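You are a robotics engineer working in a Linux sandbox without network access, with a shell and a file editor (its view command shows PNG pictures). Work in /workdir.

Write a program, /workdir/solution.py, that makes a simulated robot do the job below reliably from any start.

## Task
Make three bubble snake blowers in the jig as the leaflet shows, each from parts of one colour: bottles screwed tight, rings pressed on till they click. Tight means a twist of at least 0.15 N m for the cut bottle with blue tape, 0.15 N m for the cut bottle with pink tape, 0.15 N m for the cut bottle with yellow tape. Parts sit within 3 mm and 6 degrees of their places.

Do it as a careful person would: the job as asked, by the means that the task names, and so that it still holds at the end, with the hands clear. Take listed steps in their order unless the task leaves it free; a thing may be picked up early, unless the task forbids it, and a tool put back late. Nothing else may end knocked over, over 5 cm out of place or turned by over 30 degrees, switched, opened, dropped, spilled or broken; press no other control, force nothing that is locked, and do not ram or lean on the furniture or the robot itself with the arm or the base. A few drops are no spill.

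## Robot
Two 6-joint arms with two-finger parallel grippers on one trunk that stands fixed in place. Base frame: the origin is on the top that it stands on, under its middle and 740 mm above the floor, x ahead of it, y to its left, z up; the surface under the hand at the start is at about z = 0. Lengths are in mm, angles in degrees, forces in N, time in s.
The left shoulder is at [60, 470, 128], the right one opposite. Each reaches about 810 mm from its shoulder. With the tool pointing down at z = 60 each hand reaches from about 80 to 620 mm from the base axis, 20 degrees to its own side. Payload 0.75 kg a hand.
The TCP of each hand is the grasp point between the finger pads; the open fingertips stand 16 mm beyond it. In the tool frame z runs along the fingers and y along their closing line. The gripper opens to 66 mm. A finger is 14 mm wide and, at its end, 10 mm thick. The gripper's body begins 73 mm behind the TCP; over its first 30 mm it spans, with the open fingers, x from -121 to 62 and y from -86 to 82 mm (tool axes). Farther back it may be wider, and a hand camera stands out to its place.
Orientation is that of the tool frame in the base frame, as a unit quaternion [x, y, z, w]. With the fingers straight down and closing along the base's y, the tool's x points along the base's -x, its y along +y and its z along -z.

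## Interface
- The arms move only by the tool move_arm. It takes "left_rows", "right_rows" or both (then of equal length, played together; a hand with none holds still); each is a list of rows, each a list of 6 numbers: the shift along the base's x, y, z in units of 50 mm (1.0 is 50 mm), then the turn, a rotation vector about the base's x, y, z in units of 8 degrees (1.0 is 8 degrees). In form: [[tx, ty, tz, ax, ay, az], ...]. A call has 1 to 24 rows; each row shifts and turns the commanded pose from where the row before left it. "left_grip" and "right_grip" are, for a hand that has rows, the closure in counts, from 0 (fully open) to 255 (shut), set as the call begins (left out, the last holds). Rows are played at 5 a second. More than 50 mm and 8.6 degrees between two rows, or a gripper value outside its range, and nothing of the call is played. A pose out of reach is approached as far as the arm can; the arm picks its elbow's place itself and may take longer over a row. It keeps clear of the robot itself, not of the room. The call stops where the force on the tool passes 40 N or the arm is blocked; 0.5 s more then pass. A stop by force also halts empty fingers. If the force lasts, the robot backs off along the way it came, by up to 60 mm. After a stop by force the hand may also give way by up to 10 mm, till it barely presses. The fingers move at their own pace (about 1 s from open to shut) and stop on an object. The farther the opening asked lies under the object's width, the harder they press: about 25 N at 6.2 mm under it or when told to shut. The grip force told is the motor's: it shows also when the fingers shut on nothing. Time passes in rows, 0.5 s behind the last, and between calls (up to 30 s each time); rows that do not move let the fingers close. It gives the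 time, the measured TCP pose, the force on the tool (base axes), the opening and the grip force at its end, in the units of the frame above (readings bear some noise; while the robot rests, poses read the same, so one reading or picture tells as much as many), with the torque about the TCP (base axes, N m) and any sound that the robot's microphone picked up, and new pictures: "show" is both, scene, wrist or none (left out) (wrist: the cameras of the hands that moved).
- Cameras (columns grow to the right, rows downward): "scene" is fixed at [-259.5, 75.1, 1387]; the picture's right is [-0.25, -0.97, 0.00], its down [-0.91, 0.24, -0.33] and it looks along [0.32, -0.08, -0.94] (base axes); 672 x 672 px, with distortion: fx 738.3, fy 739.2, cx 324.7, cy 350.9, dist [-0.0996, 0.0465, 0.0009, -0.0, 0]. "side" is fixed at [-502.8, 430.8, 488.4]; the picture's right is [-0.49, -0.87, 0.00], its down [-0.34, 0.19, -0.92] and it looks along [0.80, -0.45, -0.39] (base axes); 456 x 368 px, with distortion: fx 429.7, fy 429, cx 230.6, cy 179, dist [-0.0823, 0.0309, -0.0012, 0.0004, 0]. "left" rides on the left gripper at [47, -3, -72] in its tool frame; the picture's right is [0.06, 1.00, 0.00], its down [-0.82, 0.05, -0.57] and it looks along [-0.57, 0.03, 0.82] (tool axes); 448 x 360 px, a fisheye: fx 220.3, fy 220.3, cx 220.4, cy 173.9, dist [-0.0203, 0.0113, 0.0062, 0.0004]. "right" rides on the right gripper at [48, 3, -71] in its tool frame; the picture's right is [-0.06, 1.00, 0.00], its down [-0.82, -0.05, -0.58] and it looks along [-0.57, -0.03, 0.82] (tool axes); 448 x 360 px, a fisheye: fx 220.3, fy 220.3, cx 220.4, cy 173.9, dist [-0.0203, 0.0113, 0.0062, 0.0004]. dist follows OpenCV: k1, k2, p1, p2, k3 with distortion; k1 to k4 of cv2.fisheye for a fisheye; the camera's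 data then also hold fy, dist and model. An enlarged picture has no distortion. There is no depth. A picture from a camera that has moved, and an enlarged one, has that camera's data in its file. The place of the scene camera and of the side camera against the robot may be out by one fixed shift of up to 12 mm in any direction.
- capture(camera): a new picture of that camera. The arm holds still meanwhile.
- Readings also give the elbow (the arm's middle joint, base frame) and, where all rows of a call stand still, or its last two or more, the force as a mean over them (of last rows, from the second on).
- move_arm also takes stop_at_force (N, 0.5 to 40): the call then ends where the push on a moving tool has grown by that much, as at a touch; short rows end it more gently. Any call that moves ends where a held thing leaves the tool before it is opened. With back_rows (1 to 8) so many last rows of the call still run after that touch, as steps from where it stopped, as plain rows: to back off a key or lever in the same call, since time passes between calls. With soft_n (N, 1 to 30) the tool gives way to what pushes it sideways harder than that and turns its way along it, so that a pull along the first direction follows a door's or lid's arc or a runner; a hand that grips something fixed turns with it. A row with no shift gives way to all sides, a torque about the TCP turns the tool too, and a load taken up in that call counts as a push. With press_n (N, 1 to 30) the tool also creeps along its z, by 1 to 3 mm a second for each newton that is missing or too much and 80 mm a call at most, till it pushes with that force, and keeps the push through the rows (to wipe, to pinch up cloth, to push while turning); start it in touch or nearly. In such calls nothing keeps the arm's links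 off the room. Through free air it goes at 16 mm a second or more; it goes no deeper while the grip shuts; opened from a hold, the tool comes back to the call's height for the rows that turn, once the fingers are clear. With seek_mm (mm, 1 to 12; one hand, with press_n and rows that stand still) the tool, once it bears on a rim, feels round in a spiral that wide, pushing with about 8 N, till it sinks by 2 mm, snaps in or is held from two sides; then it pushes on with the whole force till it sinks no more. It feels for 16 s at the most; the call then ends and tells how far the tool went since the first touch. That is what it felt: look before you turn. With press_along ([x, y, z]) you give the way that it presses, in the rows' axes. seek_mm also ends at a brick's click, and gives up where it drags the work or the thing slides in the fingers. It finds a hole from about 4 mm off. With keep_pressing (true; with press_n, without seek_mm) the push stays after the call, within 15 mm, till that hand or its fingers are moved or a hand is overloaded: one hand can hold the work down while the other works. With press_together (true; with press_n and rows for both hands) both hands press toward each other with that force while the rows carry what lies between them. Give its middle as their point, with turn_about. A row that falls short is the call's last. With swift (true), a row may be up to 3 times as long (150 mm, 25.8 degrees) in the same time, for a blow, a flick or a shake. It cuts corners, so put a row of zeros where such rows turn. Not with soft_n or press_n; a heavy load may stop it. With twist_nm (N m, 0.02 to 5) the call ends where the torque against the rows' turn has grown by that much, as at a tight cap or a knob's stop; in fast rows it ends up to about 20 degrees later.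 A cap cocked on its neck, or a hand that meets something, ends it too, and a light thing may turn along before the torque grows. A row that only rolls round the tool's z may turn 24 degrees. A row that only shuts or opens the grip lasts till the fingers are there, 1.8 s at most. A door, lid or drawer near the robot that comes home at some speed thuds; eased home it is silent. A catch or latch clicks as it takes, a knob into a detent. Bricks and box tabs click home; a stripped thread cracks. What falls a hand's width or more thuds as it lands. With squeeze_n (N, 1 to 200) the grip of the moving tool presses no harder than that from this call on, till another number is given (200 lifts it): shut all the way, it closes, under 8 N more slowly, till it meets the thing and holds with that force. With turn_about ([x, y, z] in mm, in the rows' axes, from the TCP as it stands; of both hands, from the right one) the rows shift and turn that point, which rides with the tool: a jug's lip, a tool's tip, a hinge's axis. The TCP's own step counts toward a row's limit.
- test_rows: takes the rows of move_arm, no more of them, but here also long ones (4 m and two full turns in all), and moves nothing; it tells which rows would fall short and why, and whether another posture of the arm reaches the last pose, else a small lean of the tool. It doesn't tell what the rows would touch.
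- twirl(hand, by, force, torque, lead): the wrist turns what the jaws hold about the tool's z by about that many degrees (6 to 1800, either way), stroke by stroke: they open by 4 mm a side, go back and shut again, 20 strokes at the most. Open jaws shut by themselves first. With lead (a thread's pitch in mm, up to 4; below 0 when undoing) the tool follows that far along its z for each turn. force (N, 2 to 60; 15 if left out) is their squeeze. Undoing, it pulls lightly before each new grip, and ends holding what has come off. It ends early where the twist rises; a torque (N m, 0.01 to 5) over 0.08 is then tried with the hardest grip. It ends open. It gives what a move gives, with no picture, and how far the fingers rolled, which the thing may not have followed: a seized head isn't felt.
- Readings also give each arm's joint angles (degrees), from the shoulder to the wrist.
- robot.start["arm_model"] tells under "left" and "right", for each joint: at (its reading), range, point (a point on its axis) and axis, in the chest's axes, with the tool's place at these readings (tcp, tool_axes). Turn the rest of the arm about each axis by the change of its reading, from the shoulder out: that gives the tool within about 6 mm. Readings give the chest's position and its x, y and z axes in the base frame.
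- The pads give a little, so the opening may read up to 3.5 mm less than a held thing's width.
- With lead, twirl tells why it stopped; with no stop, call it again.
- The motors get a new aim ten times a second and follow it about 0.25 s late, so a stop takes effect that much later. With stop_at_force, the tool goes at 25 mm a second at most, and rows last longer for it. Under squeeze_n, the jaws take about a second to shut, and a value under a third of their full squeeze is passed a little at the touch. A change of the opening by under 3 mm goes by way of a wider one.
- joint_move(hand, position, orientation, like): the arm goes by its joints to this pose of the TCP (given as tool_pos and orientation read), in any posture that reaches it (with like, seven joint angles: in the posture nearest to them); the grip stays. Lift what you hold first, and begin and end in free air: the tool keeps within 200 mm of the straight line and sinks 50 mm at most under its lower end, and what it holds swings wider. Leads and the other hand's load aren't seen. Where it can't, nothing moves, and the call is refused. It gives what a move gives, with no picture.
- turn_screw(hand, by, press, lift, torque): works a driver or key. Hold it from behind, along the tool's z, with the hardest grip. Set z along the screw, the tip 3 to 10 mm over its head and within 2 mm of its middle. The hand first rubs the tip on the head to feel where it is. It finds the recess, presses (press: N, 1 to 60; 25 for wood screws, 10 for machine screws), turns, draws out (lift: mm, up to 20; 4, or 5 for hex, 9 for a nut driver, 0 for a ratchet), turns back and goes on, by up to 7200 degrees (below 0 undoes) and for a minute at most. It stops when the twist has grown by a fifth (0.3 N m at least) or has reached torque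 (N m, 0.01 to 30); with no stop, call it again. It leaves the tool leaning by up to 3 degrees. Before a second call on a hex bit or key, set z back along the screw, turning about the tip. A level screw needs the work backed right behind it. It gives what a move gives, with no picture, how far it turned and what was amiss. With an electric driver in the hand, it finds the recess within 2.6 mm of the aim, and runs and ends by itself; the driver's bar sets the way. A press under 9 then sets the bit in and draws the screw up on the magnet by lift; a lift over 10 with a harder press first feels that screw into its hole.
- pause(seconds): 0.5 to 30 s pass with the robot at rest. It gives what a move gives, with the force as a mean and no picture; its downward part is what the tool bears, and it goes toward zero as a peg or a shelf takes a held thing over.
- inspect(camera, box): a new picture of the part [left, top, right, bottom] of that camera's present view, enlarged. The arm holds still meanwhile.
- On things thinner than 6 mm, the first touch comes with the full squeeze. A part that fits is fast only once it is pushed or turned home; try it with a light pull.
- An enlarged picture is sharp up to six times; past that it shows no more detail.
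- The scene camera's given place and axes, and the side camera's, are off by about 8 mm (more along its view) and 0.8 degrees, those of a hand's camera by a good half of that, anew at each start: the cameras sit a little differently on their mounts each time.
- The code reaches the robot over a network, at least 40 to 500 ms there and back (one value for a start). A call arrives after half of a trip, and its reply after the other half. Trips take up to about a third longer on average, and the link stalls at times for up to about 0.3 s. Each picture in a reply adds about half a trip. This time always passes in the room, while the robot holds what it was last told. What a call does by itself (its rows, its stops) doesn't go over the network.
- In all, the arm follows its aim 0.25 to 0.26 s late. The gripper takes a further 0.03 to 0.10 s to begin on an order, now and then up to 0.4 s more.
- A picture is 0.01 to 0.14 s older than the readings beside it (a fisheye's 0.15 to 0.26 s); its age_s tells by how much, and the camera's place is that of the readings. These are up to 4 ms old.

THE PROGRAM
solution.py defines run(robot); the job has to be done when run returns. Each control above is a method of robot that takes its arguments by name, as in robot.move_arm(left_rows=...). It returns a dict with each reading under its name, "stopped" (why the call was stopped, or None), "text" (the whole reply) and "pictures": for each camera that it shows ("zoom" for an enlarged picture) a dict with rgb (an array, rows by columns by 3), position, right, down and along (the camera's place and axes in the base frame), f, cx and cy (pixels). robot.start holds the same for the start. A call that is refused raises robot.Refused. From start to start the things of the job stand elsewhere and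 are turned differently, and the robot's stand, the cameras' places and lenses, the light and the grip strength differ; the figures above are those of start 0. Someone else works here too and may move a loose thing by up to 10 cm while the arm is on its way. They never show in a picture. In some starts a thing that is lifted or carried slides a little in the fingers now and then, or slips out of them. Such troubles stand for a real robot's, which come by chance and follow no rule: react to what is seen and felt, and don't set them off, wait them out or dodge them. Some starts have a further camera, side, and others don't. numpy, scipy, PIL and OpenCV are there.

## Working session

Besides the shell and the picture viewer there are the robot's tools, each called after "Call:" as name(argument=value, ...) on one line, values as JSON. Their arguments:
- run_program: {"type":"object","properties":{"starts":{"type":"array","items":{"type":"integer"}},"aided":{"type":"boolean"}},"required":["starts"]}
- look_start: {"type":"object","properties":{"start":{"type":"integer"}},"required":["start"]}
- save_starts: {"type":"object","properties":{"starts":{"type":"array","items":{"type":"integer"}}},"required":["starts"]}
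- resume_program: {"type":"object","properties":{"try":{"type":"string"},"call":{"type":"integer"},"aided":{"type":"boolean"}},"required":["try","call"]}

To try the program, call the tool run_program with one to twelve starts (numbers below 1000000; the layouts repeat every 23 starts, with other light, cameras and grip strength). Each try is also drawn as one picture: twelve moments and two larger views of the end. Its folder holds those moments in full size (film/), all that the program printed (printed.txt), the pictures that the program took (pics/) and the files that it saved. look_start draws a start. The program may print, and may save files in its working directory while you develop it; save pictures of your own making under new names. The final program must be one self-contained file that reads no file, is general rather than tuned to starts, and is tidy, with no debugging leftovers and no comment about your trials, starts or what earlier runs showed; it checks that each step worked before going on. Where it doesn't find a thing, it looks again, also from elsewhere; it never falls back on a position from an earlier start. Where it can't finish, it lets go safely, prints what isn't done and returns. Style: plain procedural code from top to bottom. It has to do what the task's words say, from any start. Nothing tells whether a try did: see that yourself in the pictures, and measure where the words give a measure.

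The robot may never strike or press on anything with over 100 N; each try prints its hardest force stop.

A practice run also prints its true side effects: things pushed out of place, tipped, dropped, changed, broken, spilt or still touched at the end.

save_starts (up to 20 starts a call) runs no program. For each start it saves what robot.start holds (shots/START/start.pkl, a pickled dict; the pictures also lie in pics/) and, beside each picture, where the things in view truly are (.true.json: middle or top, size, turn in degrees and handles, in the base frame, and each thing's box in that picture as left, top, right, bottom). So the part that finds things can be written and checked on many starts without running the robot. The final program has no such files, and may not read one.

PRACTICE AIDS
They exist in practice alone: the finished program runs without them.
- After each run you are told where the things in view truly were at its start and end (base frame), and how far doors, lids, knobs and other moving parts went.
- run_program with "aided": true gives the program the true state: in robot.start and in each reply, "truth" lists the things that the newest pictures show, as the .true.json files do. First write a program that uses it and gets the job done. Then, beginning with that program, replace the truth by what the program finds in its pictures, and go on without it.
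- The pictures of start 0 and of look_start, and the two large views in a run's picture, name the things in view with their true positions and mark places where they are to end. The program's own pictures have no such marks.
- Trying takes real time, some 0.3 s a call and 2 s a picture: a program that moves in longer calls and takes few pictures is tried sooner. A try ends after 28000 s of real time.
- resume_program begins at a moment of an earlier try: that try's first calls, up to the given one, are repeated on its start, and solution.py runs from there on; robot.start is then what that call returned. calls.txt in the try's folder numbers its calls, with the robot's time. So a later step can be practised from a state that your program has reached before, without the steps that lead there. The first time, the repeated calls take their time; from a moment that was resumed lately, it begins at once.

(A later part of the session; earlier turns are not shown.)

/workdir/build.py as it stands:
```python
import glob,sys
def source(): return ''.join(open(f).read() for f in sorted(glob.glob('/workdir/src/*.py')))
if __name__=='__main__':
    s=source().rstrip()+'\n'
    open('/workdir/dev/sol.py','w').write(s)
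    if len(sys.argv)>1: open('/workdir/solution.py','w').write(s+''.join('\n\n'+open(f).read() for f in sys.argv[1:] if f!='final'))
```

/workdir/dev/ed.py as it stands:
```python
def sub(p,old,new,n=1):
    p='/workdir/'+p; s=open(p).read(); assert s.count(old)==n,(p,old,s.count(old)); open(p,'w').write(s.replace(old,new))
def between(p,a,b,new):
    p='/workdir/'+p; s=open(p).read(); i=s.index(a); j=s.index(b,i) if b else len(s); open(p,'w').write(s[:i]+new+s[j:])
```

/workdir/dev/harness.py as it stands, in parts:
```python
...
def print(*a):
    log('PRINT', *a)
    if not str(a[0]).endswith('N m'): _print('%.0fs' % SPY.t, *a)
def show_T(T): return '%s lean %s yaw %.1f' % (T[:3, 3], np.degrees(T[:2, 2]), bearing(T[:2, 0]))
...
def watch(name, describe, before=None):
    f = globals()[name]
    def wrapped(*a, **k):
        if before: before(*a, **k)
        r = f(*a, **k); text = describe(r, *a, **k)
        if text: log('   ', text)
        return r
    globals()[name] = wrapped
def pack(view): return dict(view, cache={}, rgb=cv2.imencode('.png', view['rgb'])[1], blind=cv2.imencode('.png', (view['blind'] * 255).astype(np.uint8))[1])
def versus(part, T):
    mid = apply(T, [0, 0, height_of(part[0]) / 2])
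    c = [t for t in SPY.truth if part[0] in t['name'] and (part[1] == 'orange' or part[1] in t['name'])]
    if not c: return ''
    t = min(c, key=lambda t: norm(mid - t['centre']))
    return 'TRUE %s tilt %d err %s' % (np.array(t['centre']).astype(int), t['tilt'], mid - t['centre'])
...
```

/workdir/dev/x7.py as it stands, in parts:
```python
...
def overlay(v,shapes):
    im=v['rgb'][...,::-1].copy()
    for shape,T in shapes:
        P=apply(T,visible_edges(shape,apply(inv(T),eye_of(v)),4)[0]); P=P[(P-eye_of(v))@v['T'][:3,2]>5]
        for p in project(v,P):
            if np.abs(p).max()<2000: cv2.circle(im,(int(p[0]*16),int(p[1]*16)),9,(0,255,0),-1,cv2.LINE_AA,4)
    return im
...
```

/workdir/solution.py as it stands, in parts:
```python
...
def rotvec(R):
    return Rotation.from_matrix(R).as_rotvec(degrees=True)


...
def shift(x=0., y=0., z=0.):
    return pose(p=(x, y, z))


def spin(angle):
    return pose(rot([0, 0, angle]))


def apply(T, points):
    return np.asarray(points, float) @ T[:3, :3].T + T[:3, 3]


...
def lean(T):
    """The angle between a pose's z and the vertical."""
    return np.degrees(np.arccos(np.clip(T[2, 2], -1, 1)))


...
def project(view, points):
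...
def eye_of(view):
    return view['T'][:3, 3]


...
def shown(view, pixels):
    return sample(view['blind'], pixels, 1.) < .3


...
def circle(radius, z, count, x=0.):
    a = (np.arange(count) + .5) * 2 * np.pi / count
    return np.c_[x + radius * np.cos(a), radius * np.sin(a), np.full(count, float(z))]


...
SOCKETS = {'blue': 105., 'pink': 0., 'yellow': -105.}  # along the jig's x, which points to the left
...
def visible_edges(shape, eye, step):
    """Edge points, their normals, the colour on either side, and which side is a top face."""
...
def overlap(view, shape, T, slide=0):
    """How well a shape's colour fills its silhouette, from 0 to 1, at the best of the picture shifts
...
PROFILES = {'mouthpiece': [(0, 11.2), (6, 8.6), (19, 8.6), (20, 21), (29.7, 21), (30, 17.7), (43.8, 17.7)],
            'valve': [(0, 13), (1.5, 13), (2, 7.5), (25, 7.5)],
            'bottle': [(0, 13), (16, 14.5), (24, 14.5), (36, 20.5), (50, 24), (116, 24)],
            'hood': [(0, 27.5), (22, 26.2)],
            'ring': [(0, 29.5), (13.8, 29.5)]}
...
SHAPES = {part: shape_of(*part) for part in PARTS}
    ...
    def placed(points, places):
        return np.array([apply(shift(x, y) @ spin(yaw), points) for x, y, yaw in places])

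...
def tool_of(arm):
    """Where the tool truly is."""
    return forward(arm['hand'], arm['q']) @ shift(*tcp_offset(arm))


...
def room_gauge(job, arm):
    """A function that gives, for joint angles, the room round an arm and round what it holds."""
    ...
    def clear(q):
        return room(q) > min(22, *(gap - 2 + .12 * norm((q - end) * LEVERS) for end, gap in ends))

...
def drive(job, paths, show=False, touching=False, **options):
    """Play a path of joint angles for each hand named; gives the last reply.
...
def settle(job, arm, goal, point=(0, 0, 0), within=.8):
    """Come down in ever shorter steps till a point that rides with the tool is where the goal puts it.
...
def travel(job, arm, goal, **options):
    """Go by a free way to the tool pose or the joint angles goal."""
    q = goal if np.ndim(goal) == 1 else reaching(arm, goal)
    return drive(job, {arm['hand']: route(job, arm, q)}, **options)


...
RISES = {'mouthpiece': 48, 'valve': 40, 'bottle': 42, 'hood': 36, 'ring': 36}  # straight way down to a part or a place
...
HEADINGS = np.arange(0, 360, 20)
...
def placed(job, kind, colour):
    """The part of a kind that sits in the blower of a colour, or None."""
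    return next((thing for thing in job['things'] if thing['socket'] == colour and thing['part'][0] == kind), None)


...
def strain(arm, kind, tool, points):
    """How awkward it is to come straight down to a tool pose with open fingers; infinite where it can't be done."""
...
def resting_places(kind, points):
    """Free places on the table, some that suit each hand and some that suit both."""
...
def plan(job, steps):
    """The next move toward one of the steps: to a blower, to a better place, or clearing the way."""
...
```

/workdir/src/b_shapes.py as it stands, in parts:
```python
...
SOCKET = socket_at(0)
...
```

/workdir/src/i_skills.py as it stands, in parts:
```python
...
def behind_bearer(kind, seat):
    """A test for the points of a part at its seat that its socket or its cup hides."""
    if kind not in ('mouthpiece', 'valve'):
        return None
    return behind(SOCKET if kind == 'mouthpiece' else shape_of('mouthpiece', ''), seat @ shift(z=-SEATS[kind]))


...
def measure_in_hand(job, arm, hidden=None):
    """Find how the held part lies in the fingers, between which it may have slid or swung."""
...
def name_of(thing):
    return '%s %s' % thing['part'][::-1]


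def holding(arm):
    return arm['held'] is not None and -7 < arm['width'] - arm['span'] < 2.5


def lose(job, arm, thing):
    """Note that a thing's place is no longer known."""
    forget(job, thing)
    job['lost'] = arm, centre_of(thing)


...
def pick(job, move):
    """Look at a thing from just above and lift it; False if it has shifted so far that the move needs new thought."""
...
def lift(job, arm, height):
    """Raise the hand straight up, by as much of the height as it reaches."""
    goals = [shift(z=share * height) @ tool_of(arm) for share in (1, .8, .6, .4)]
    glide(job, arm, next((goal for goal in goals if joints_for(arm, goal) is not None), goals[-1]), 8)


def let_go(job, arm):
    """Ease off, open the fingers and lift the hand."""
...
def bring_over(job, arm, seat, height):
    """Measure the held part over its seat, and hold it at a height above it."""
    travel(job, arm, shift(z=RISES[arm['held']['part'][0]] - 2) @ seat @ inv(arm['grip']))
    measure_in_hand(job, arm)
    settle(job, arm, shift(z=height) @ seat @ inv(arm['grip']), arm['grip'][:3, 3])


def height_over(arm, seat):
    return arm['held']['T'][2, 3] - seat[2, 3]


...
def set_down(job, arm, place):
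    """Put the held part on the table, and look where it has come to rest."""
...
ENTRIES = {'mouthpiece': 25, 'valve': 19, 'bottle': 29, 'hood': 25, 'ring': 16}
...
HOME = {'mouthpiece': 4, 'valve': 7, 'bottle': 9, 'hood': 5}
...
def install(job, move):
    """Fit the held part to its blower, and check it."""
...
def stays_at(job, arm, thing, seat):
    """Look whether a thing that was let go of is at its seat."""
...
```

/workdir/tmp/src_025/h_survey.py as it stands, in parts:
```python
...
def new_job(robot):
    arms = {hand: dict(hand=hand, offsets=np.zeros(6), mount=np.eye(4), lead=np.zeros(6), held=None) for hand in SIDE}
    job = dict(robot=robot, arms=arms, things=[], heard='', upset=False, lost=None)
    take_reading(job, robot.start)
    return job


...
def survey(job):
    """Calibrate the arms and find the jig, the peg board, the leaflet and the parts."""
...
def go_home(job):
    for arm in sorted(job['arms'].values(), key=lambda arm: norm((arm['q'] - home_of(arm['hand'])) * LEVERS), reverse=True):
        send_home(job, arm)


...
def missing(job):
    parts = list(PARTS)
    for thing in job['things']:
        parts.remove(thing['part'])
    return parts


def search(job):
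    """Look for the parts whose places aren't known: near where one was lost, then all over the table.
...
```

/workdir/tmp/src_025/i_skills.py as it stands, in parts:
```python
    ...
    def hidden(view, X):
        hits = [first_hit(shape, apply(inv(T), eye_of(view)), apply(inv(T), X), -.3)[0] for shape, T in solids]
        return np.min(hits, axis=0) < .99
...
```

```bash
cd /workdir && cat src/g_*.py src/h_*.py
```

```text
# ---------------------------------------------------------------- choosing hands, grasps and resting places

TILTS = [0, 15, -15, 30, -30, 45, -45, 60, -60, 75, 90, 105, 120, 135]  # of the hand against the part's axis
GRIP_HEIGHTS = {'mouthpiece': 40.5, 'valve': 22, 'bottle': 96, 'hood': 11, 'ring': 7.5}
GRIPS = {kind: [(height, tilt) for tilt in TILTS] for kind, height in GRIP_HEIGHTS.items()}
GRIPS['bottle'] = [(height, tilt) for tilt in TILTS for height in (96, 68, 8) if height > 8 or tilt >= 90]
RISES = {'mouthpiece': 48, 'valve': 40, 'bottle': 42, 'hood': 36, 'ring': 36}  # straight way down to a part or a place
BEARERS = {'valve': 'mouthpiece', 'bottle': 'mouthpiece', 'hood': 'bottle', 'ring': 'hood'}
SEATS = {'mouthpiece': 12.6, 'valve': 30, 'bottle': 31.7, 'hood': 96, 'ring': 11}  # above the origin of the bearer
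PADS = np.array([3.2, 0, 11])  # in the tool frame
HEADINGS = np.arange(0, 360, 20)
NO_MOVE = dict(cost=np.inf)


def part_for(kind, colour):
    return kind, 'orange' if kind == 'valve' else colour


def placed(job, kind, colour):
    """The part of a kind that sits in the blower of a colour, or None."""
    return next((thing for thing in job['things'] if thing['socket'] == colour and thing['part'][0] == kind), None)


def seat_of(job, kind, colour):
    bearer = placed(job, BEARERS.get(kind), colour)
    return (bearer['T'] if bearer else job['jig'] @ shift(SOCKETS[colour])) @ shift(z=SEATS[kind])


def width_at(kind, height):
    return 2 * np.interp(height, *np.array(PROFILES[kind]).T)


def opening_for(width):
    return min(66., width + 18)


def grasp_of(height, tilt, heading):
    """A tool pose in a part's frame, with the middle of the pads on the part's axis."""
    return pointing(UP * height, heading, tilt) @ shift(*-PADS)


def strain(arm, kind, width, tool, points):
    """How awkward it is to come straight down to a tool pose with open fingers; infinite where it can't be done."""
    if tool[2, 2] > -.2 or abs(tool[2, 1]) > .45:
        return np.inf
    path = [joints_for(arm, shift(z=rise) @ tool) for rise in (RISES[kind], 0, RISES[kind] / 2)]
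    if any(q is None for q in path):
        return np.inf
    room = 12.
    for q in path:
        room = min(room, arm_room(arm['hand'], q, opening_for(width), points))
        if room < 1:
            return np.inf
    _, _, elbow, roll, pitch, twist = np.abs(path[1])
    return (12 / room + (max(0, 55 - elbow) / 15) ** 2 + (roll / 70) ** 2 + (twist / 170) ** 2 + max(0, 25 - pitch) / 10
            + ((180 - lean(tool)) / 30) ** 2 + 20 * tool[2, 1] ** 2)


def covered(kind, T, points, margin):
    """Whether any of the points lies in the way of a part that goes straight up from T."""
    P = apply(inv(T), np.vstack([points[:, :3] - UP * rise for rise in range(8, RISES[kind], 8)]))
    return (norm(P[:, :2], axis=1) < np.interp(P[:, 2], *np.array(PROFILES[kind]).T, -99, -99) + margin).any()


def place_for(job, thing, T, socket=None, gone=()):
    """A pose for a thing among the obstacles, with room to remember how awkward its grasps are."""
    stack = [other for other in job['things'] if socket and other['socket'] == socket]
    points = obstacles(job, thing, *stack, *gone)
    blocked = covered(thing['part'][0], T, points[len(job['furniture']):], 5 if socket else -3)
    near = norm(points[:, :2] - T[:2, 3], axis=1) < 170 + 1.2 * points[:, 2]
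    return dict(kind=thing['part'][0], T=T, socket=socket, points=points[near], blocked=blocked, strains={})


def strains_at(place, arm, height, tilt):
    """How awkward each heading of a grasp is. A bottle is screwed in with an upright hand."""
    key, kind = (arm['hand'], height, tilt), place['kind']
    if key not in place['strains']:
        barred = place['blocked'] or place['socket'] and kind == 'bottle' and (tilt, height) != (0, GRIP_HEIGHTS[kind])
        place['strains'][key] = np.full(len(HEADINGS), np.inf) if barred else np.array(
            [strain(arm, kind, width_at(kind, height), place['T'] @ grasp_of(height, tilt, heading), place['points'])
             for heading in HEADINGS]) + abs(height - GRIP_HEIGHTS[kind]) / 50
    return place['strains'][key]


def best_move(job, start, goal):
    """The best way for one hand to take a part from one place to another."""
    best, kind, turns = NO_MOVE, start['kind'], HEADINGS - HEADINGS[:, None]
    for (height, tilt), arm in itertools.product(GRIPS[kind], job['arms'].values()):
        if (max(0, abs(tilt) - lean(goal['T'])) / 30) ** 2 + 2 > best['cost']:
            break
        picks = strains_at(start, arm, height, tilt)
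        if np.isinf(picks).all():
            continue
        costs = picks[:, None] + strains_at(goal, arm, height, tilt)
        if kind == 'mouthpiece' and goal['socket']:
            costs[turns % 60 != 0] = np.inf
        i, j = np.unravel_index(costs.argmin(), costs.shape)
        if costs[i, j] < best['cost']:
            best = dict(cost=costs[i, j], arm=arm, grasp=grasp_of(height, tilt, HEADINGS[i]), width=width_at(kind, height),
                        goal=goal['T'] @ spin(turns[i, j]), socket=goal['socket'])
    return best


def cheapest(moves):
    return min(moves, key=lambda move: move['cost'], default=NO_MOVE)


def best_way(job, start, goal, *stops):
    """The first move and the whole cost of the best way that calls at no more than one place of each list of stops."""
    best = best_move(job, start, goal)
    for place in stops[0] if stops and best['cost'] > 10 else []:
        move = best_move(job, start, place)
        if move['cost'] + 4 < best['cost']:
            best = cheapest([best, dict(move, cost=move['cost'] + 2 + best_way(job, place, goal, *stops[1:])['cost'])])
    return best


def free_spots(job, kind):
    """Free spots on the table, some that suit each hand and some that suit both."""
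    spots, points = mesh(np.arange(120, 481, 15), np.arange(-420, 421, 15)).reshape(-1, 2), obstacles(job)
    room = cKDTree(points[points[:, 2] < 200, :2]).query(spots)[0] - radius_of(kind)
    left, right = (norm(spots - SHOULDER[:2] * [1, s], axis=1) for s in SIDE.values())
    for reach, count in ((np.maximum(left, right), 3), (np.abs(left - 350), 2), (np.abs(right - 350), 2)):
        score = np.where(room > 18, reach - 2 * np.minimum(room, 70), np.inf)
        for _ in range(count):
            if np.isfinite(score.min()):
                spot = spots[score.argmin()]
                score[norm(spots - spot, axis=1) < 70] = np.inf
                yield spot


def resting_places(job, thing):
    """Free places where a thing can stand, and free places where it can lie."""
    kind, points = thing['part'][0], obstacles(job, thing)
    spots = list(free_spots(job, kind))
    lying = [on_table(kind, rot([0, 0, yaw]) @ rot([0, LYING[kind], 0]), spot)
             for spot in spots[-4:] for yaw in range(0, 360, 60) if kind in LYING]
    return ([place_for(job, thing, shift(*spot)) for spot in spots],
            [place_for(job, thing, T) for T in lying if part_room(kind, T, points) > 15])


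def least_strain(job, place):
    best = np.inf
    for (height, tilt), arm in itertools.product(GRIPS[place['kind']], job['arms'].values()):
        if best > 6:
            best = min(best, strains_at(place, arm, height, tilt).min())
    return best


def gap_to(thing, point):
    """The distance, seen from above, from a point to a thing."""
    return norm(apply(thing['T'], SKINS[thing['part'][0]][:, :3])[:, :2] - point[:2], axis=1).min()


def hindrance(job, thing, place, waiting):
    """The loose thing that had better be cleared away from a place, if any."""
    middle, awkward = centre_of(dict(thing, T=place['T'])), least_strain(job, place)
    near = sorted((other for other in job['things'] if not other['socket'] and gap_to(other, middle) < 120
                   and not any(other is one for one in (thing, *waiting))), key=lambda other: gap_to(other, middle))
    for count, other in enumerate(near[:4] if awkward > 6 else [], 1):
        if least_strain(job, place_for(job, thing, place['T'], place['socket'], near[:count])) + 4 < awkward:
            return other
    return None


def ends_for(job, thing, colour):
    """The place of a thing and, with a colour, its seat in that blower."""
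    start = place_for(job, thing, thing['T'])
    return [start, place_for(job, thing, seat_of(job, thing['part'][0], colour), colour)] if colour else [start]


def next_move(job, thing, colour=None, waiting=()):
    """The move that gets a thing nearer to the blower of a colour or, with no colour, out of the way."""
    ends, best = ends_for(job, thing, colour), NO_MOVE
    for place in ends if len(waiting) < 2 else []:
        other = hindrance(job, thing, place, waiting)
        move = next_move(job, other, None, (*waiting, thing)) if other else NO_MOVE
        if move['cost'] < 40:
            return dict(move, cost=move['cost'] + 8)
    standing, lying = resting_places(job, thing)
    for stops in ([standing], [lying + standing, standing]):
        if best['cost'] > 25 and colour:
            best = best_way(job, *ends, *stops)
        elif best['cost'] > 25:
            best = cheapest(best_move(job, *ends, place) for place in stops[0])
    return dict(best, thing=thing)


def plan(job, steps):
    """The next move toward one of the steps: to a blower, to a better place, or clearing the way."""
    pairs = [(thing, colour) for kind, colour in steps for thing in job['things']
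             if thing['part'] == part_for(kind, colour) and not thing['socket']]
    best = cheapest(dict(best_move(job, *ends_for(job, *pair)), thing=pair[0]) for pair in pairs)
    for pair in pairs:
        if best['cost'] > (10 if best.get('socket') else 25):
            best = cheapest([best, next_move(job, *pair)])
    return best


# ---------------------------------------------------------------- surveying the table

# x, y and heading of the left hand's views; the right hand's mirror them
STATIONS = [(330, 540, 80), (420, 380, -5), (400, 170, -30), (170, 170, 0), (280, 90, -90), (330, 330, -90), (260, 400, -160)]
OTHER_STATIONS = [(400, 480, 30), (380, 260, 50), (330, 130, 10), (200, 130, -45), (380, 150, -135), (240, 270, -60), (300, 520, 140)]


def new_job(robot):
    arms = {hand: dict(hand=hand, offsets=np.zeros(6), mount=np.eye(4), lead=np.zeros(6), held=None) for hand in SIDE}
    job = dict(robot=robot, arms=arms, things=[], heard='', upset=False, lost=None)
    take_reading(job, robot.start)
    return job


def tour(job, stations, height):
    """Both hands' views from high over the table. The hands take turns in the middle."""
    views = []
    for pair in list(zip(stations, stations[2:] + stations[:2])) + [None]:
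        paths = {}
        for i, (hand, arm) in enumerate(job['arms'].items()):
            goal = home_of(hand)
            if pair:
                x, y, heading = pair[i]
                goal = inverse(hand, pointing([x, y * SIDE[hand], height], heading * SIDE[hand]))
            paths[hand] = list(between(arm['q'], goal, 45))
        reply = drive(job, paths, show=bool(pair))
        if pair:
            views += [look(job, arm, reply) for arm in job['arms'].values()]
    return views


def survey(job):
    """Calibrate the arms and find the jig, the peg board, the leaflet and the parts."""
    arms = job['arms']
    views = tour(job, STATIONS, 235)
    for hand, arm in arms.items():
        own = [view for view in views if view['hand'] == hand]
        arm['lens'] = dict(own[0], cache={})
        find_fingers(arm, own)
        for view in own:
            mask_fingers(arm, view)
    calibrate(arms, views)
    take_reading(job, arms['left']['reply'])
    (job['jig'], _), (job['peg board'], _) = find_boards(views)
    job['leaflet'] = find_leaflet(views)
    job['furniture'] = furniture_skin(job)
    job['things'] = find_parts(views, PARTS, [])
    if missing(job):
        job['things'] = find_parts(views + tour(job, OTHER_STATIONS, 235), PARTS, [])


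def look_round(job, arm, point):
    """One hand's views of the surroundings of a point, from up to three sides."""
    views, ahead = [], bearing(point - SHOULDER * [1, SIDE[arm['hand']], 1])
    for heading in ahead + np.array([-70, 0, 70]):
        tool = shift(*point[:2]) @ spin(heading) @ pointing([-90, 0, 195])
        try:
            views.append(look(job, arm, travel(job, arm, vantage(job, arm, tool, tool[:3, 3]), show=True)))
        except RuntimeError:
            continue
    return views


def go_home(job):
    for arm in sorted(job['arms'].values(), key=lambda arm: norm((arm['q'] - home_of(arm['hand'])) * LEVERS), reverse=True):
        send_home(job, arm)


def send_home(job, arm):
    if norm((arm['q'] - home_of(arm['hand'])) * LEVERS) > 60:
        travel(job, arm, home_of(arm['hand']))


def forget(job, thing):
    job['things'] = [other for other in job['things'] if other is not thing]


def missing(job):
    parts = list(PARTS)
    for thing in job['things']:
        parts.remove(thing['part'])
    return parts


def search(job):
    """Look for the parts whose places aren't known: near where one was lost, then all over the table.

    After a fall or a bump, all loose parts are looked for anew."""
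    if job['lost'] and not job['upset']:
        job['things'] += find_parts(look_round(job, *job['lost']), missing(job), job['things'])
    views = []
    for stations in (STATIONS, OTHER_STATIONS):
        if missing(job) or job['upset']:
            go_home(job)
            views += tour(job, stations, 235)
            fitted = [thing for thing in job['things'] if thing['socket']]
            job.update(things=fitted, upset=False)
            job['things'] = fitted + find_parts(views, missing(job), fitted)
    job['lost'] = None
```

```bash
cd /workdir && cat src/i_*.py src/j_*.py dev/harness.py
```

```text
# ---------------------------------------------------------------- looking closely

def camera_of(arm):
    return forward(arm['hand'], arm['q']) @ arm['on_tool'] @ arm['mount']


def outline_of(thing):
    """Solids that hold a whole thing."""
    return [tube(50, 116, 24, ''), tube(0, 50, 14, '', top=24)] if thing['part'][0] == 'bottle' else SHAPES[thing['part']]


def zoom(job, arm, point, radius):
    """The hand camera's enlarged view of what lies within radius of a point, once the arm has come to rest."""
    drive(job, {arm['hand']: []}, touching=True)
    lens = dict(arm['lens'], T=camera_of(arm))
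    size = np.array(lens['blind'].shape[::-1])
    half = np.clip(radius * scale_at(lens, point), 35, size.min() / 2 - 1)
    centre = np.clip(project(lens, point), half, size - 1 - half)
    reply = job['robot'].inspect(camera=arm['hand'], box=[int(edge) for edge in np.r_[centre - half, centre + half]])
    view = hand_view(arm, arm['reply'], reply['pictures']['zoom'])
    arm['on_tool'] = view['on_tool']
    mask_fingers(arm, view)
    return view


def behind(shape, T):
    """A test for the points that a shape hides."""
    return lambda view, X: first_hit(shape, apply(inv(T), eye_of(view)), apply(inv(T), X), -.3)[0] < .99


def behind_bearer(kind, seat):
    """A test for the points of a part at its seat that its socket or its cup hides."""
    if kind not in ('mouthpiece', 'valve'):
        return None
    return behind(SOCKET if kind == 'mouthpiece' else shape_of('mouthpiece', ''), seat @ shift(z=-SEATS[kind]))


def around(T, distance):
    """A pose and four more to either side of it."""
    return [T] + [shift(*point) @ T for point in circle(distance, 0, 4)]


def find_closely(job, arm, part, starts, spread, hidden=None):
    """The pose of a part that is near one of the start poses, or None if it is not there."""
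    shape, ribbed = SHAPES[part], part[0] == 'bottle'
    middle, extent = (UP * 85, 30) if ribbed else middle_of(shape)
    view = zoom(job, arm, apply(starts[0], middle), 1.1 * extent + 11)
    if arm['held'] and arm['held']['part'] != part:
        mask_out(view, outline_of(arm['held']), arm['held']['T'], 3)
    best, merit = None, .34
    for start in starts:
        T, support = fit([view], shape + RIBS * ribbed, start, spread, 6, hidden)
        score = 2.5 * support if ribbed else (overlap(view, shape, T)[0] + support) / 2
        if score > merit:
            best, merit = T, score + .02
        if merit > .68:
            break
    return best


def measure_in_hand(job, arm, hidden=None):
    """Find how the held part lies in the fingers, between which it may have slid or swung."""
    drive(job, {arm['hand']: []}, touching=True)
    thing, tool = arm['held'], tool_of(arm)
    x, y, z = tool[:3, :3].T
    slides = [(0, 0, 0), (0, 8, 0), (0, -8, 0), (7, 0, 0), (-7, 0, 0), (0, 0, 10), (0, 0, -10)]
    starts = [nudge(thing['T'], np.r_[a * x + b * z, angle * y], apply(tool, PADS)) for a, b, angle in slides]
    axes = np.kron(np.eye(2), tool[:3, :3])

    def dented(_, X):
        return norm(X[:, None] - apply(tool, [[0, 24, 8], [0, -24, 8]]), axis=-1).min(1) < 24

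    spread = axes @ np.diag(np.square([3, 2, 3, 1, 2.5, 3])) @ axes.T
    T = find_closely(job, arm, thing['part'], starts, spread, dented if thing['part'][0] == 'bottle' else hidden)
    if T is None or not holding(arm):
        raise RuntimeError('the %s has slipped in the fingers' % name_of(thing))
    thing['T'], arm['grip'] = T, inv(tool_of(arm)) @ T


# ---------------------------------------------------------------- picking up and putting down

SQUEEZES = {'mouthpiece': 20, 'valve': 12, 'bottle': 10, 'hood': 12, 'ring': 20}


def name_of(thing):
    return '%s %s' % thing['part'][::-1]


def holding(arm):
    return arm['held'] is not None and -7 < arm['width'] - arm['span'] < 2.5


def lose(job, arm, thing):
    """Note that a thing's place is no longer known."""
    forget(job, thing)
    job['lost'] = arm, centre_of(thing)


def take_hold(job, arm, thing, span):
    arm.update(held=thing, span=span, grip=inv(tool_of(arm)) @ thing['T'])
    set_fingers(job, arm, 0, SQUEEZES[thing['part'][0]])
    if not holding(arm):
        raise RuntimeError('the fingers did not close on the %s' % name_of(thing))


def pick(job, move):
    """Look at a thing from just above and lift it; False if it has shifted so far that the move needs new thought."""
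    arm, thing = move['arm'], move['thing']
    kind, planned = thing['part'][0], thing['T']
    send_home(job, other_arm(job, arm))
    set_fingers(job, arm, opening_for(move['width']))
    travel(job, arm, shift(z=RISES[kind]) @ planned @ move['grasp'])
    spread = [5, 5, 2, .3, .3, 5] if lean(planned) < 1e-3 else [5, 5, 2, 3, 3, 3]
    T = find_closely(job, arm, thing['part'], around(planned, 8), spread)
    if T is None:
        lose(job, arm, thing)
        raise RuntimeError('the %s is not where it was' % name_of(thing))
    tool = T @ move['grasp']
    if norm(tool[:3, 3] - (planned @ move['grasp'])[:3, 3]) > 9:
        thing['T'] = tidied(T)
        return False
    thing['T'] = T
    settle(job, arm, shift(z=RISES[kind] - 12) @ tool, within=3)
    settle(job, arm, tool, within=1.3)
    if norm(tool_of(arm)[:3, 3] - tool[:3, 3]) > 5:
        lose(job, arm, thing)
        lift(job, arm, RISES[kind])
        raise RuntimeError('the fingers did not get down round the %s' % name_of(thing))
    take_hold(job, arm, thing, move['width'])
    lift(job, arm, RISES[kind])
    return True


def lift(job, arm, height):
    """Raise the hand straight up, by as much of the height as it reaches."""
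    goals = [shift(z=share * height) @ tool_of(arm) for share in (1, .8, .6, .4)]
    glide(job, arm, next((goal for goal in goals if joints_for(arm, goal) is not None), goals[-1]), 8)


def let_go(job, arm):
    """Ease off, open the fingers and lift the hand."""
    kind = arm['held']['part'][0]
    drive(job, {arm['hand']: [arm['q']]}, touching=True)
    arm['held'] = None
    set_fingers(job, arm, min(66, max(arm['span'], arm['width']) + 12))
    lift(job, arm, RISES[kind])


def bring_over(job, arm, seat, height):
    """Measure the held part over its seat, and hold it at a height above it."""
    travel(job, arm, shift(z=RISES[arm['held']['part'][0]] - 2) @ seat @ inv(arm['grip']))
    measure_in_hand(job, arm)
    settle(job, arm, shift(z=height) @ seat @ inv(arm['grip']), arm['grip'][:3, 3])


def height_over(arm, seat):
    return arm['held']['T'][2, 3] - seat[2, 3]


def lower(job, arm, seat, height):
    """Aim the held part at a height over its seat; gives the height it has got to."""
    glide(job, arm, shift(z=height) @ seat @ inv(arm['grip']), 3, touching=True)
    return height_over(arm, seat)


def set_down(job, arm, place):
    """Put the held part on the table, and look where it has come to rest."""
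    thing = arm['held']
    bring_over(job, arm, place, 10)
    for height in (3, -3):
        lower(job, arm, place, height)
    place = shift(*(thing['T'] - place)[:2, 3]) @ place
    let_go(job, arm)
    T = find_closely(job, arm, thing['part'], around(place, 8), [5, 5, 2, 1, 1, 4])
    if T is None:
        lose(job, arm, thing)
    else:
        thing['T'] = tidied(T)


# ---------------------------------------------------------------- screwing a bottle in

ROLL = 140  # how far the wrist rolls to either side
PRESS = dict(press_n=4, press_along=[0, 0, -1])  # keeps the mouthpiece down in its socket


def roll_left(hand, q):
    """How far the wrist can still roll clockwise."""
    return ROLL + SIDE[hand] * q[5]


def twist_of(arm):
    """The torque against a clockwise turn of the hand."""
    return -read_pose(arm['reply'], arm['hand'])[:3, 2] @ arm['reply'][arm['hand'] + '_ft_torque']


def upright_at(arm, point, angle=0.):
    """The pose of the upright hand with its pads at a point, turned clockwise by an angle."""
    return pointing(point, bearing(-tool_of(arm)[:3, 0]) - angle) @ shift(*-PADS)


def turn(job, arm, seat, angle, step, **options):
    """Turn the hand clockwise about the axis of a seat, at its present height."""
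    point = np.r_[seat[:2, 3], apply(tool_of(arm), PADS)[2]]
    angles = np.linspace(0, angle, int(np.ceil(abs(angle) / step)) + 1)[1:]
    return drive(job, {arm['hand']: [reaching(arm, upright_at(arm, point, a)) for a in angles]}, **options)


def open_wide(job, arm):
    """Opening ends the push of a pressing hand, and with it the aim's lead."""
    arm['held'] = None
    set_fingers(job, arm, 62)
    arm['lead'] = np.zeros(6)


def wind_back(job, arm, bottle, seat):
    """Take a new grip on the bottle with the wrist at the start of its roll."""
    point = apply(seat, UP * (GRIP_HEIGHTS['bottle'] + 2))
    open_wide(job, arm)
    glide(job, arm, upright_at(arm, point + 12 * UP))
    turn(job, arm, seat, roll_left(arm['hand'], arm['q']) - 2 * ROLL, 8)
    settle(job, arm, upright_at(arm, point), within=1.5)
    bottle['T'] = seat
    take_hold(job, arm, bottle, arm['span'])


def tighten(job, arm, seat):
    """Turn on in small steps; True once the twist has twice been well over what is asked.

    The light squeeze lets the fingers slip before the thread would strip."""
    twists = [0.]
    while len(twists) < 9 and roll_left(arm['hand'], arm['q']) > -14:
        turn(job, arm, seat, 2, 1, **PRESS)
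        twists.append(twist_of(arm))
        if min(twists[-2:]) > .2:
            return True
    return False


def screw(job, arm, seat):
    """Turn the held bottle down its thread, stroke by stroke, till it is tight."""
    bottle, turned = arm['held'], 0.
    for _ in range(30):
        if roll_left(arm['hand'], arm['q']) < 12:
            wind_back(job, arm, bottle, seat)
        before = roll_left(arm['hand'], arm['q'])
        reply = turn(job, arm, seat, min(before, 100), 5, twist_nm=.2, **PRESS)
        tight = (reply['stopped'] or twist_of(arm) > .15) and tighten(job, arm, seat)
        turned += before - roll_left(arm['hand'], arm['q'])
        if tight or turned > 1400:
            break
    print('%s: turned by %.0f degrees, to a twist of %.2f N m' % (name_of(bottle), turned, twist_of(arm)))
    return bool(tight)


# ---------------------------------------------------------------- fitting a part

# heights over the seat: where a part is still free, what the hand then aims at in turn, and where the part is home
ENTRIES = {'mouthpiece': 25, 'valve': 19, 'bottle': 29, 'hood': 25, 'ring': 16}
AIMS = {'mouthpiece': (11, 1, -3, -7), 'valve': (8, 1, -3), 'bottle': (12, 3, -2), 'hood': (12, 0, -5), 'ring': (6, 0, -4, -9, -16)}
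HOME = {'mouthpiece': 4, 'valve': 7, 'bottle': 9, 'hood': 5}


def sighting_places(job, arm, goal):
    """Joint angles from which the hand camera sees past the held part to its goal, the best first."""
    held, room = arm['held'], room_gauge(job, arm)
    lens = dict(arm['lens'], T=camera_of(arm), on_tool=arm['on_tool'], width=arm['width'], blind=0 * arm['lens']['blind'])
    mask_fingers(arm, lens)
    mask_out(lens, outline_of(held), held['T'], 3)
    rim, camera, options = apply(goal, circle(28, 15, 20)), inv(held['T']) @ lens['T'], []
    for distance, rise in itertools.product((20, 35, 50), (15, 30, 55)):
        for offset in circle(distance, ENTRIES[held['part'][0]] + rise, 12):
            T = shift(*offset) @ goal
            share = shown(lens, project(dict(lens, T=T @ camera), rim)).mean()
            options.append(((distance + rise) / 400 - share, joints_for(arm, T @ inv(arm['grip']))))
    return (q for _, q in sorted(options, key=lambda option: option[0]) if q is not None and room(q) > 8)


def sight_seat(job, arm, colour, goal):
    """Look past the held part at what it goes onto; gives its seat as this hand finds it."""
    kind = arm['held']['part'][0]
    bearer, base = placed(job, BEARERS.get(kind), colour), goal @ shift(z=-SEATS[kind])
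    for q in itertools.islice(sighting_places(job, arm, goal), 0, 12, 4):
        travel(job, arm, q)
        if bearer:
            T = find_closely(job, arm, bearer['part'], around(bearer['T'], 5), [4, 4, 2, .3, .3, 3],
                             behind_bearer(bearer['part'][0], bearer['T']))
        else:
            view = zoom(job, arm, goal[:3, 3] + UP * 20, 44)
            mask_out(view, outline_of(arm['held']), arm['held']['T'], 3)
            fits = [fit([view], SOCKET, start, [4, 4, 2, .2, .2, .4], 4) for start in around(base, 5)]
            T = max(((T, support) for T, support in fits if support > .15), key=lambda f: f[1], default=[None])[0]
        if T is not None:
            return shift(*(T - base)[:3, 3]) @ goal
    raise RuntimeError('the place for the %s is not to be seen' % name_of(arm['held']))


def push_home(job, arm, seat):
    """Lower the held part onto its seat, without leaning on it where it catches; gives whether it went home."""
    kind, job['heard'] = arm['held']['part'][0], ''
    for aim in AIMS[kind]:
        height = lower(job, arm, seat, aim)
        if kind == 'ring':
            if 'snap' in job['heard'] or 'click' in job['heard']:
                return True
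        elif aim < 4 and height < HOME[kind]:
            measure_in_hand(job, arm, behind_bearer(kind, seat))
            return height_over(arm, seat) < HOME[kind] + 1.5 and lean(arm['held']['T']) < 7
        elif height > aim + 8:
            break
    return False


def install(job, move):
    """Fit the held part to its blower, and check it."""
    arm, thing, colour, goal = move['arm'], move['thing'], move['socket'], move['goal']
    kind = thing['part'][0]
    if kind == 'bottle':
        goal = goal @ spin(2 * ROLL - roll_left(arm['hand'], reaching(arm, goal @ move['grasp'])))
    for _ in range(3):
        seat = sight_seat(job, arm, colour, goal)
        bring_over(job, arm, seat, ENTRIES[kind])
        if push_home(job, arm, seat) and (kind != 'bottle' or screw(job, arm, seat)):
            break
        lift(job, arm, RISES[kind] - height_over(arm, seat))
    else:
        raise RuntimeError('the %s does not go home' % name_of(thing))
    if kind == 'bottle':
        open_wide(job, arm)
        lift(job, arm, 55)
    else:
        let_go(job, arm)
    thing.update(socket=colour, T=goal)
    if not stays_at(job, arm, thing, seat):
        raise RuntimeError('the %s does not sit right' % name_of(thing))


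def stays_at(job, arm, thing, seat):
    """Look whether a thing that was let go of is at its seat."""
    T = find_closely(job, arm, thing['part'], around(seat, 4), [3, 3, 1.5, 1, 1, 4], behind_bearer(thing['part'][0], seat))
    middle = centre_of(dict(thing, T=seat))
    sight = unit(middle - camera_of(arm)[:3, 3])
    return T is not None and norm(np.cross(centre_of(dict(thing, T=T)) - middle, sight)) < 4.5


# ---------------------------------------------------------------- the job

def put_away(job, arm):
    """Stand the held part at the free place that suits its grip best."""
    kind, points = arm['held']['part'][0], obstacles(job, arm['held'])
    places = [place['T'] @ spin(heading) for place in resting_places(kind, points) for heading in HEADINGS]
    set_down(job, arm, min(places, key=lambda T: strain(arm, kind, T @ inv(arm['grip']), points)))


def recover(job):
    """Free the hands after a mishap, and find out where things are now."""
    for arm in job['arms'].values():
        thing = arm['held']
        if holding(arm):
            put_away(job, arm)
        elif thing:
            lose(job, arm, thing)
            let_go(job, arm)
    if missing(job) or job['upset']:
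        search(job)


def open_steps(job, colours):
    """The steps of the leaflet's earliest stage that is not done for all these colours."""
    stages = ([(kind, colour) for colour in colours if not placed(job, kind, colour)] for kind in PROFILES)
    return next(filter(None, stages), [])


def assemble(job):
    mishaps = 0
    while open_steps(job, SOCKETS) and mishaps < 8:
        try:
            recover(job)
            move = plan(job, open_steps(job, SOCKETS))
            if not pick(job, move):
                continue
            if move['socket']:
                install(job, move)
            else:
                set_down(job, move['arm'], move['goal'])
        except RuntimeError as trouble:
            print(trouble)
            mishaps += 1


def run(robot):
    job = new_job(robot)
    survey(job)
    assemble(job)
    go_home(job)
    undone = ['%s %s' % (colour, kind) for kind in PROFILES for colour in SOCKETS if not placed(job, kind, colour)]
    print('Not done: ' + ', '.join(undone) if undone else 'All three blowers are assembled.')
import pickle, time, sys, os, traceback
np.set_printoptions(precision=1, suppress=True, linewidth=220)
LOG = None; SPY = None
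def log(*a):
    global LOG
    LOG = LOG or open('log.txt', 'w')
    _print(*a, file=LOG, flush=True)
_print = print
def print(*a):
    log('PRINT', *a)
    if not str(a[0]).endswith('N m'): _print('%.0fs' % SPY.t, *a)
def show_T(T): return '%s lean %s yaw %.1f' % (T[:3, 3], np.degrees(T[:2, 2]), bearing(T[:2, 0]))
class Spy:
    def __init__(s, robot, n=0):
        global SPY
        s.r, s.n, s.start, s.Refused, s.truth, s.pics, s.t = robot, n, robot.start, robot.Refused, [], 0, 0; SPY = s
    def __getattr__(s, name):
        f = getattr(s.r, name)
        def call(**kw):
            r = f(**kw); s.n += 1
            who = sys._getframe(1); chain = []
            while who and len(chain) < 4 and who.f_code.co_name != 'run':
                if who.f_code.co_name not in ('drive', 'wrapped', 'glide'): chain.append(who.f_code.co_name)
                who = who.f_back
            hands = [h for h in SIDE if h + '_rows' in kw or kw.get('hand') == h]
            args = {k: (len(v) if k.endswith('_rows') and isinstance(v, list) else v) for k, v in kw.items() if v != 'none' and k not in ('hand', 'press_along', 'box')}
            out = ''.join(' | %s F%s Tq%s w%.1f g%.0f' % (np.array(r[h + '_tool_pos']), np.array(r[h + '_contact_force']).round().astype(int), r[h + '_ft_torque'], r[h + '_gripper_width'], r[h + '_grip_force']) for h in hands)
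            more = {k: v for k, v in r.items() if not k.startswith(('left', 'right', 'chest', 'stopped')) and k not in ('t', 'pictures', 'truth', 'text', 'taken') and 'times; it' not in k}
            s.t = r.get('t', s.t); s.pics += len(r.get('pictures') or ())
            log('#%d %.0fs' % (s.n, s.t), '<'.join(chain[:2]), name if name != 'move_arm' else '', ' '.join('%s=%s' % x for x in args.items()), out, 'STOP ' + r['stopped'][:110] if r.get('stopped') else '', more or '')
            if r.get('pictures'): s.truth = r.get('truth') or []
            return r
        return call
def checkpoint(job):
    robot = job['robot']; job['robot'] = None
    for arm in job['arms'].values(): arm['reply'] = {k: v for k, v in arm['reply'].items() if k != 'pictures'}; arm['lens'] = dict(arm['lens'], rgb=None, cache={}, blind=arm['lens']['blind'].astype(np.uint8))
    pickle.dump((job, robot.n), open('ck_%d.pkl' % robot.n, 'wb')); job['robot'] = robot
    log('CHECKPOINT call', robot.n)
def restore(robot, path):
    job, n = pickle.load(open(path, 'rb')); job['robot'] = Spy(robot, n)
    return job
def watch(name, describe, before=None):
    f = globals()[name]
    def wrapped(*a, **k):
        if before: before(*a, **k)
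        r = f(*a, **k); text = describe(r, *a, **k)
        if text: log('   ', text)
        return r
    globals()[name] = wrapped
def pack(view): return dict(view, cache={}, rgb=cv2.imencode('.png', view['rgb'])[1], blind=cv2.imencode('.png', (view['blind'] * 255).astype(np.uint8))[1])
def versus(part, T):
    mid = apply(T, [0, 0, height_of(part[0]) / 2])
    c = [t for t in SPY.truth if part[0] in t['name'] and (part[1] == 'orange' or part[1] in t['name'])]
    if not c: return ''
    t = min(c, key=lambda t: norm(mid - t['centre']))
    return 'TRUE %s tilt %d err %s' % (np.array(t['centre']).astype(int), t['tilt'], mid - t['centre'])
def d_fit(r, views, shape, prior, spread, reach, hidden=None):
    if len(views) == 1 and views[0].get('model') != 'fisheye':
        im = views[0]['rgb'][..., ::-1].copy(); T = r[0]
        P = apply(T, visible_edges(shape, apply(inv(T), eye_of(views[0])), 1.2)[0])
        if hidden: P = P[~hidden(views[0], P)]
        px = project(views[0], P)
        for p, ok in zip(px, shown(views[0], px)):
            if np.abs(p).max() < 2000: cv2.circle(im, (int(p[0] * 16), int(p[1] * 16)), 10, (0, 255, 0) if ok else (0, 0, 255), -1, cv2.LINE_AA, 4)
        name = 'fit%04d' % SPY.n; cv2.imwrite(name + '.jpg', im)
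        part = next((p for p in PARTS if SHAPES[p][0] is shape[0]), None)
        who = sys._getframe(1)
        while who.f_code.co_name in ('wrapped', 'refit'): who = who.f_back
        pickle.dump(dict(view=pack(views[0]), part=part, shape=None if part else shape, prior=prior, spread=spread, reach=reach, T=T, truth=SPY.truth, who=who.f_code.co_name), open(name + '.pkl', 'wb'))
        return '%s %s %s sup %.2f match %.2f moved %s %s -> %s %s' % (name, who.f_code.co_name, '-'.join(part or ['socket']), r[1], overlap(views[0], SHAPES[part], T)[0] if part else 0, T[:3, 3] - prior[:3, 3], rotvec(T[:3, :3] @ prior[:3, :3].T), show_T(T), versus(part, T) if part else '')
watch('fit', d_fit)
watch('settle', lambda r, job, arm, goal, point=(0, 0, 0), within=0: 'settle %s miss %s %s' % (r, apply(tool_of(arm), point) - apply(goal, point), rotvec(tool_of(arm)[:3, :3] @ goal[:3, :3].T)))
watch('plan', lambda r, job, steps: 'PLAN %s at %s cost %.1f %s tilt %.0f socket %s -> %s cpu %.0f' % (r['thing']['part'], show_T(r['thing']['T']), r['cost'], r['arm']['hand'], 180 - lean(r['thing']['T'] @ r['grasp']), r['socket'], show_T(r['goal']), time.process_time()), lambda job, steps: checkpoint(job))
watch('lower', lambda r, job, arm, seat, h: 'lower to %.1f got %.1f off %s' % (h, r, arm['held']['T'][:2, 3] - seat[:2, 3]))
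watch('turn', lambda r, job, arm, seat, *a, **k: 'turn left %.0f twist %.2f off %s' % (roll_left(arm['hand'], arm['q']), twist_of(arm), apply(tool_of(arm), PADS) - seat[:3, 3]))
watch('stands_at', lambda r, job, arm, thing, seat: 'STANDS %s %s' % (r, name_of(thing)))
def d_find(r, views, wanted, known):
    pickle.dump(([pack(v) for v in views], list(wanted), known, r), open('find%04d.pkl' % SPY.n, 'wb'))
    return 'FOUND of %d: ' % len(wanted) + '; '.join('%s %s l%.0f m%.2f' % (name_of(t), centre_of(t).round(), lean(t['T']), t['merit']) for t in r)
watch('find_parts', d_find)
watch('calibrate', lambda r, arms, views: 'calibrated %s %s' % (r, [a['offsets'] for a in arms.values()]))
_run = run
def run(robot):
    try:
        if os.path.exists('/workdir/RESUME'):
            job = restore(robot, open('/workdir/RESUME').read().strip()); assemble(job); go_home(job)
        else: _run(Spy(robot))
    except BaseException:
        log('CRASH', traceback.format_exc()); raise
```

```bash
cd /workdir && cat dev/ed.py && cat > src/j_job.py <<'EOF'
# ---------------------------------------------------------------- the job

def put_away(job, arm):
    """Put the held part down at the free place that suits its grip best."""
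    thing, options = arm['held'], []
    kind = thing['part'][0]
    if room_gauge(job, arm)(arm['q']) < 5:
        lift(job, arm, RISES[kind])
    for place in itertools.chain(*resting_places(job, thing)):
        for T in (place['T'] @ spin(heading) for heading in HEADINGS):
            options.append((strain(arm, kind, arm['span'], T @ inv(arm['grip']), place['points']) + lean(T) / 9, T))
    cost, T = min(options, key=lambda option: option[0])
    if np.isinf(cost):
        raise RuntimeError('no place to put the %s down' % name_of(thing))
    set_down(job, arm, T)


def free_hands(job):
    for arm in job['arms'].values():
        if holding(arm):
            put_away(job, arm)
        elif arm['held']:
            lose(job, arm, arm['held'])
            let_go(job, arm)


def open_steps(job):
    """What is not yet done of the leaflet's earliest unfinished step."""
    steps = ([(kind, colour) for colour in SOCKETS if not placed(job, kind, colour)] for kind in PROFILES)
    return next(filter(None, steps), [])


def advance(job):
    """Put right what a mishap has left, then move one part."""
    free_hands(job)
    if missing(job) or job['upset']:
        search(job)
    move = plan(job, open_steps(job))
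    if np.isinf(move['cost']):
        job['upset'] = True
        raise RuntimeError('no way to fit a %s' % open_steps(job)[0][0])
    if not pick(job, move):
        return
    if move['socket']:
        install(job, move)
    else:
        set_down(job, move['arm'], move['goal'])


def assemble(job):
    """Work through the leaflet till all is done, or the same trouble keeps coming back."""
    troubles = []
    for _ in range(70):
        try:
            advance(job)
        except (RuntimeError, job['robot'].Refused) as trouble:
            print(trouble)
            troubles.append(str(trouble))
        if not open_steps(job) or troubles and troubles.count(troubles[-1]) > 3:
            return


def clear_hands(job):
    for step in (free_hands, free_hands, go_home):
        try:
            step(job)
        except (RuntimeError, job['robot'].Refused) as trouble:
            print(trouble)


def run(robot):
    job = new_job(robot)
    survey(job)
    assemble(job)
    clear_hands(job)
    undone = ['%s %s' % (colour, kind) for kind in PROFILES for colour in SOCKETS if not placed(job, kind, colour)]
    print('Not done: ' + ', '.join(undone) if undone else 'All three blowers are assembled.')
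EOF
python3 - <<'EOF'
import sys; sys.path.insert(0,'/workdir/dev')
from ed import sub, between
p='src/i_skills.py'
sub(p,'''    """Find how the held part lies in the fingers, between which it may have slid or swung."""
    drive(job, {arm['hand']: []}, touching=True)
    thing, tool''','''    """Find how the held part lies in the fingers, between which it may have slid or swung; False if it isn't seen."""
    drive(job, {arm['hand']: []}, touching=True)
    thing, tool''')
sub(p,'''    if T is None or not holding(arm):
        raise RuntimeError('the %s has slipped in the fingers' % name_of(thing))
    thing['T'], arm['grip'] = T, inv(tool_of(arm)) @ T
''','''    if not holding(arm):
        raise RuntimeError('the %s has slipped out of the fingers' % name_of(thing))
    if T is not None:
        thing['T'], arm['grip'] = T, inv(tool_of(arm)) @ T
    return T is not None
''')
sub(p,'''    """Measure the held part over its seat, and hold it at a height above it."""
    travel(job, arm, shift(z=RISES[arm['held']['part'][0]] - 2) @ seat @ inv(arm['grip']))
    measure_in_hand(job, arm)
    settle(job, arm, shift(z=height) @ seat @ inv(arm['grip']), arm['grip'][:3, 3])
''','''    """Measure the held part over its seat, and hold it at a height above it; False if it isn't seen."""
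    travel(job, arm, shift(z=RISES[arm['held']['part'][0]] - 2) @ seat @ inv(arm['grip']))
    seen = measure_in_hand(job, arm)
    settle(job, arm, shift(z=height) @ seat @ inv(arm['grip']), arm['grip'][:3, 3])
    return seen
''')
sub(p,'''            measure_in_hand(job, arm, behind_bearer(kind, seat))
            return height_over(arm, seat) < HOME[kind] + 1.5 and lean(arm['held']['T']) < 7
''','''            seen = measure_in_hand(job, arm, behind_bearer(kind, seat))
            return seen and height_over(arm, seat) < HOME[kind] + 1.5 and lean(arm['held']['T']) < 7
''')
sub(p,'''        bring_over(job, arm, seat, ENTRIES[kind])
        if push_home''','''        if not bring_over(job, arm, seat, ENTRIES[kind]):
            raise RuntimeError('the %s has shifted in the fingers' % name_of(thing))
        if push_home''')
sub(p,'''    thing.update(socket=colour, T=goal)
    if not stays_at(job, arm, thing, seat):
        raise RuntimeError('the %s does not sit right' % name_of(thing))
''','''    thing['T'] = goal
    if not stays_at(job, arm, thing, seat) and kind not in ('bottle', 'ring'):
        raise RuntimeError('the %s does not sit right' % name_of(thing))
    thing['socket'] = colour
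''')
sub('src/h_survey.py',"lead=np.zeros(6), held=None)","lead=np.zeros(6), held=None, span=0.)")
p='dev/harness.py'
between(p,"def d_fit(","watch('settle'",'''def overlay(view, shape, T, hidden, name):
    im = view['rgb'][..., ::-1].copy()
    P = apply(T, visible_edges(shape, apply(inv(T), eye_of(view)), 1.2)[0])
    if hidden: P = P[~hidden(view, P)]
    px = project(view, P)
    for p, ok in zip(px, shown(view, px)):
        if np.abs(p).max() < 2000: cv2.circle(im, (int(p[0] * 16), int(p[1] * 16)), 10, (0, 255, 0) if ok else (0, 0, 255), -1, cv2.LINE_AA, 4)
    cv2.imwrite(name + '.jpg', im, [cv2.IMWRITE_JPEG_QUALITY, 80])
FITS = []
def d_fit(r, views, shape, prior, spread, reach, hidden=None):
    if len(views) == 1 and views[0].get('model') != 'fisheye':
        if FITS and FITS[0]['n'] != SPY.n: FITS.clear()
        FITS.append(dict(n=SPY.n, view=views[0], shape=shape, prior=prior, spread=spread, reach=reach, hidden=hidden, T=r[0], sup=r[1]))
        if shape is SOCKET and len(FITS) == 5: return report(max(FITS, key=lambda f: f['sup']), None, 'sight_seat', True)
def report(f, part, who, ok):
    name, T, prior = 'fit%04d' % SPY.n, f['T'], FITS[0]['prior']
    overlay(f['view'], f['shape'], T, f['hidden'], name)
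    pickle.dump(dict(view=pack(f['view']), part=part, shape=None if part else f['shape'], prior=prior, starts=[g['prior'] for g in FITS], spread=f['spread'], reach=f['reach'], T=T, truth=SPY.truth, who=who, ok=ok), open(name + '.pkl', 'wb'))
    return '%s %s %s %s n%d sup %.2f match %.2f moved %s %s -> %s %s' % (name, who, '-'.join(part or ['socket']), 'ok' if ok else 'NONE', len(FITS), f['sup'], overlap(f['view'], SHAPES[part], T)[0] if part else 0, T[:3, 3] - prior[:3, 3], rotvec(T[:3, :3] @ prior[:3, :3].T), show_T(T), versus(part, T) if part else '')
def d_close(r, job, arm, part, *a):
    return report(next((f for f in FITS if f['T'] is r), FITS[0]), part, sys._getframe(2).f_code.co_name, r is not None)
watch('fit', d_fit)
watch('find_closely', d_close)
''')
sub(p,"watch('plan', lambda r, job, steps: 'PLAN %s","watch('plan', lambda r, job, steps: 'PLAN none' if np.isinf(r['cost']) else 'PLAN %s")
sub(p,"watch('stands_at', lambda r, job, arm, thing, seat: 'STANDS %s %s' % (r, name_of(thing)))","watch('stays_at', lambda r, job, arm, thing, seat: 'STAYS %s %s' % (r, name_of(thing)))")
sub(p,"assemble(job); go_home(job)","assemble(job); clear_hands(job)")
EOF
python3 build.py dev/harness.py && python3 -m pyflakes solution.py 2>/dev/null | head; grep -n "def d_fit" -A3 dev/harness.py; grep -n "watch('settle'" dev/harness.py; ls RESUME 2>/dev/null; df -h /workdir | tail -1; du -sh runs
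```

```text
def sub(p,old,new,n=1):
    p='/workdir/'+p; s=open(p).read(); assert s.count(old)==n,(p,old,s.count(old)); open(p,'w').write(s.replace(old,new))
def between(p,a,b,new):
    p='/workdir/'+p; s=open(p).read(); i=s.index(a); j=s.index(b,i) if b else len(s); open(p,'w').write(s[:i]+new+s[j:])
66:def d_fit(r, views, shape, prior, spread, reach, hidden=None):
67-    if len(views) == 1 and views[0].get('model') != 'fisheye':
68-        if FITS and FITS[0]['n'] != SPY.n: FITS.clear()
69-        FITS.append(dict(n=SPY.n, view=views[0], shape=shape, prior=prior, spread=spread, reach=reach, hidden=hidden, T=r[0], sup=r[1]))
80:watch('settle', lambda r, job, arm, goal, point=(0, 0, 0), within=0: 'settle %s miss %s %s' % (r, apply(tool_of(arm), point) - apply(goal, point), rotvec(tool_of(arm)[:3, :3] @ goal[:3, :3].T)))
/dev/vda        252G  2.5G   79G   3% /
600M	runs
```

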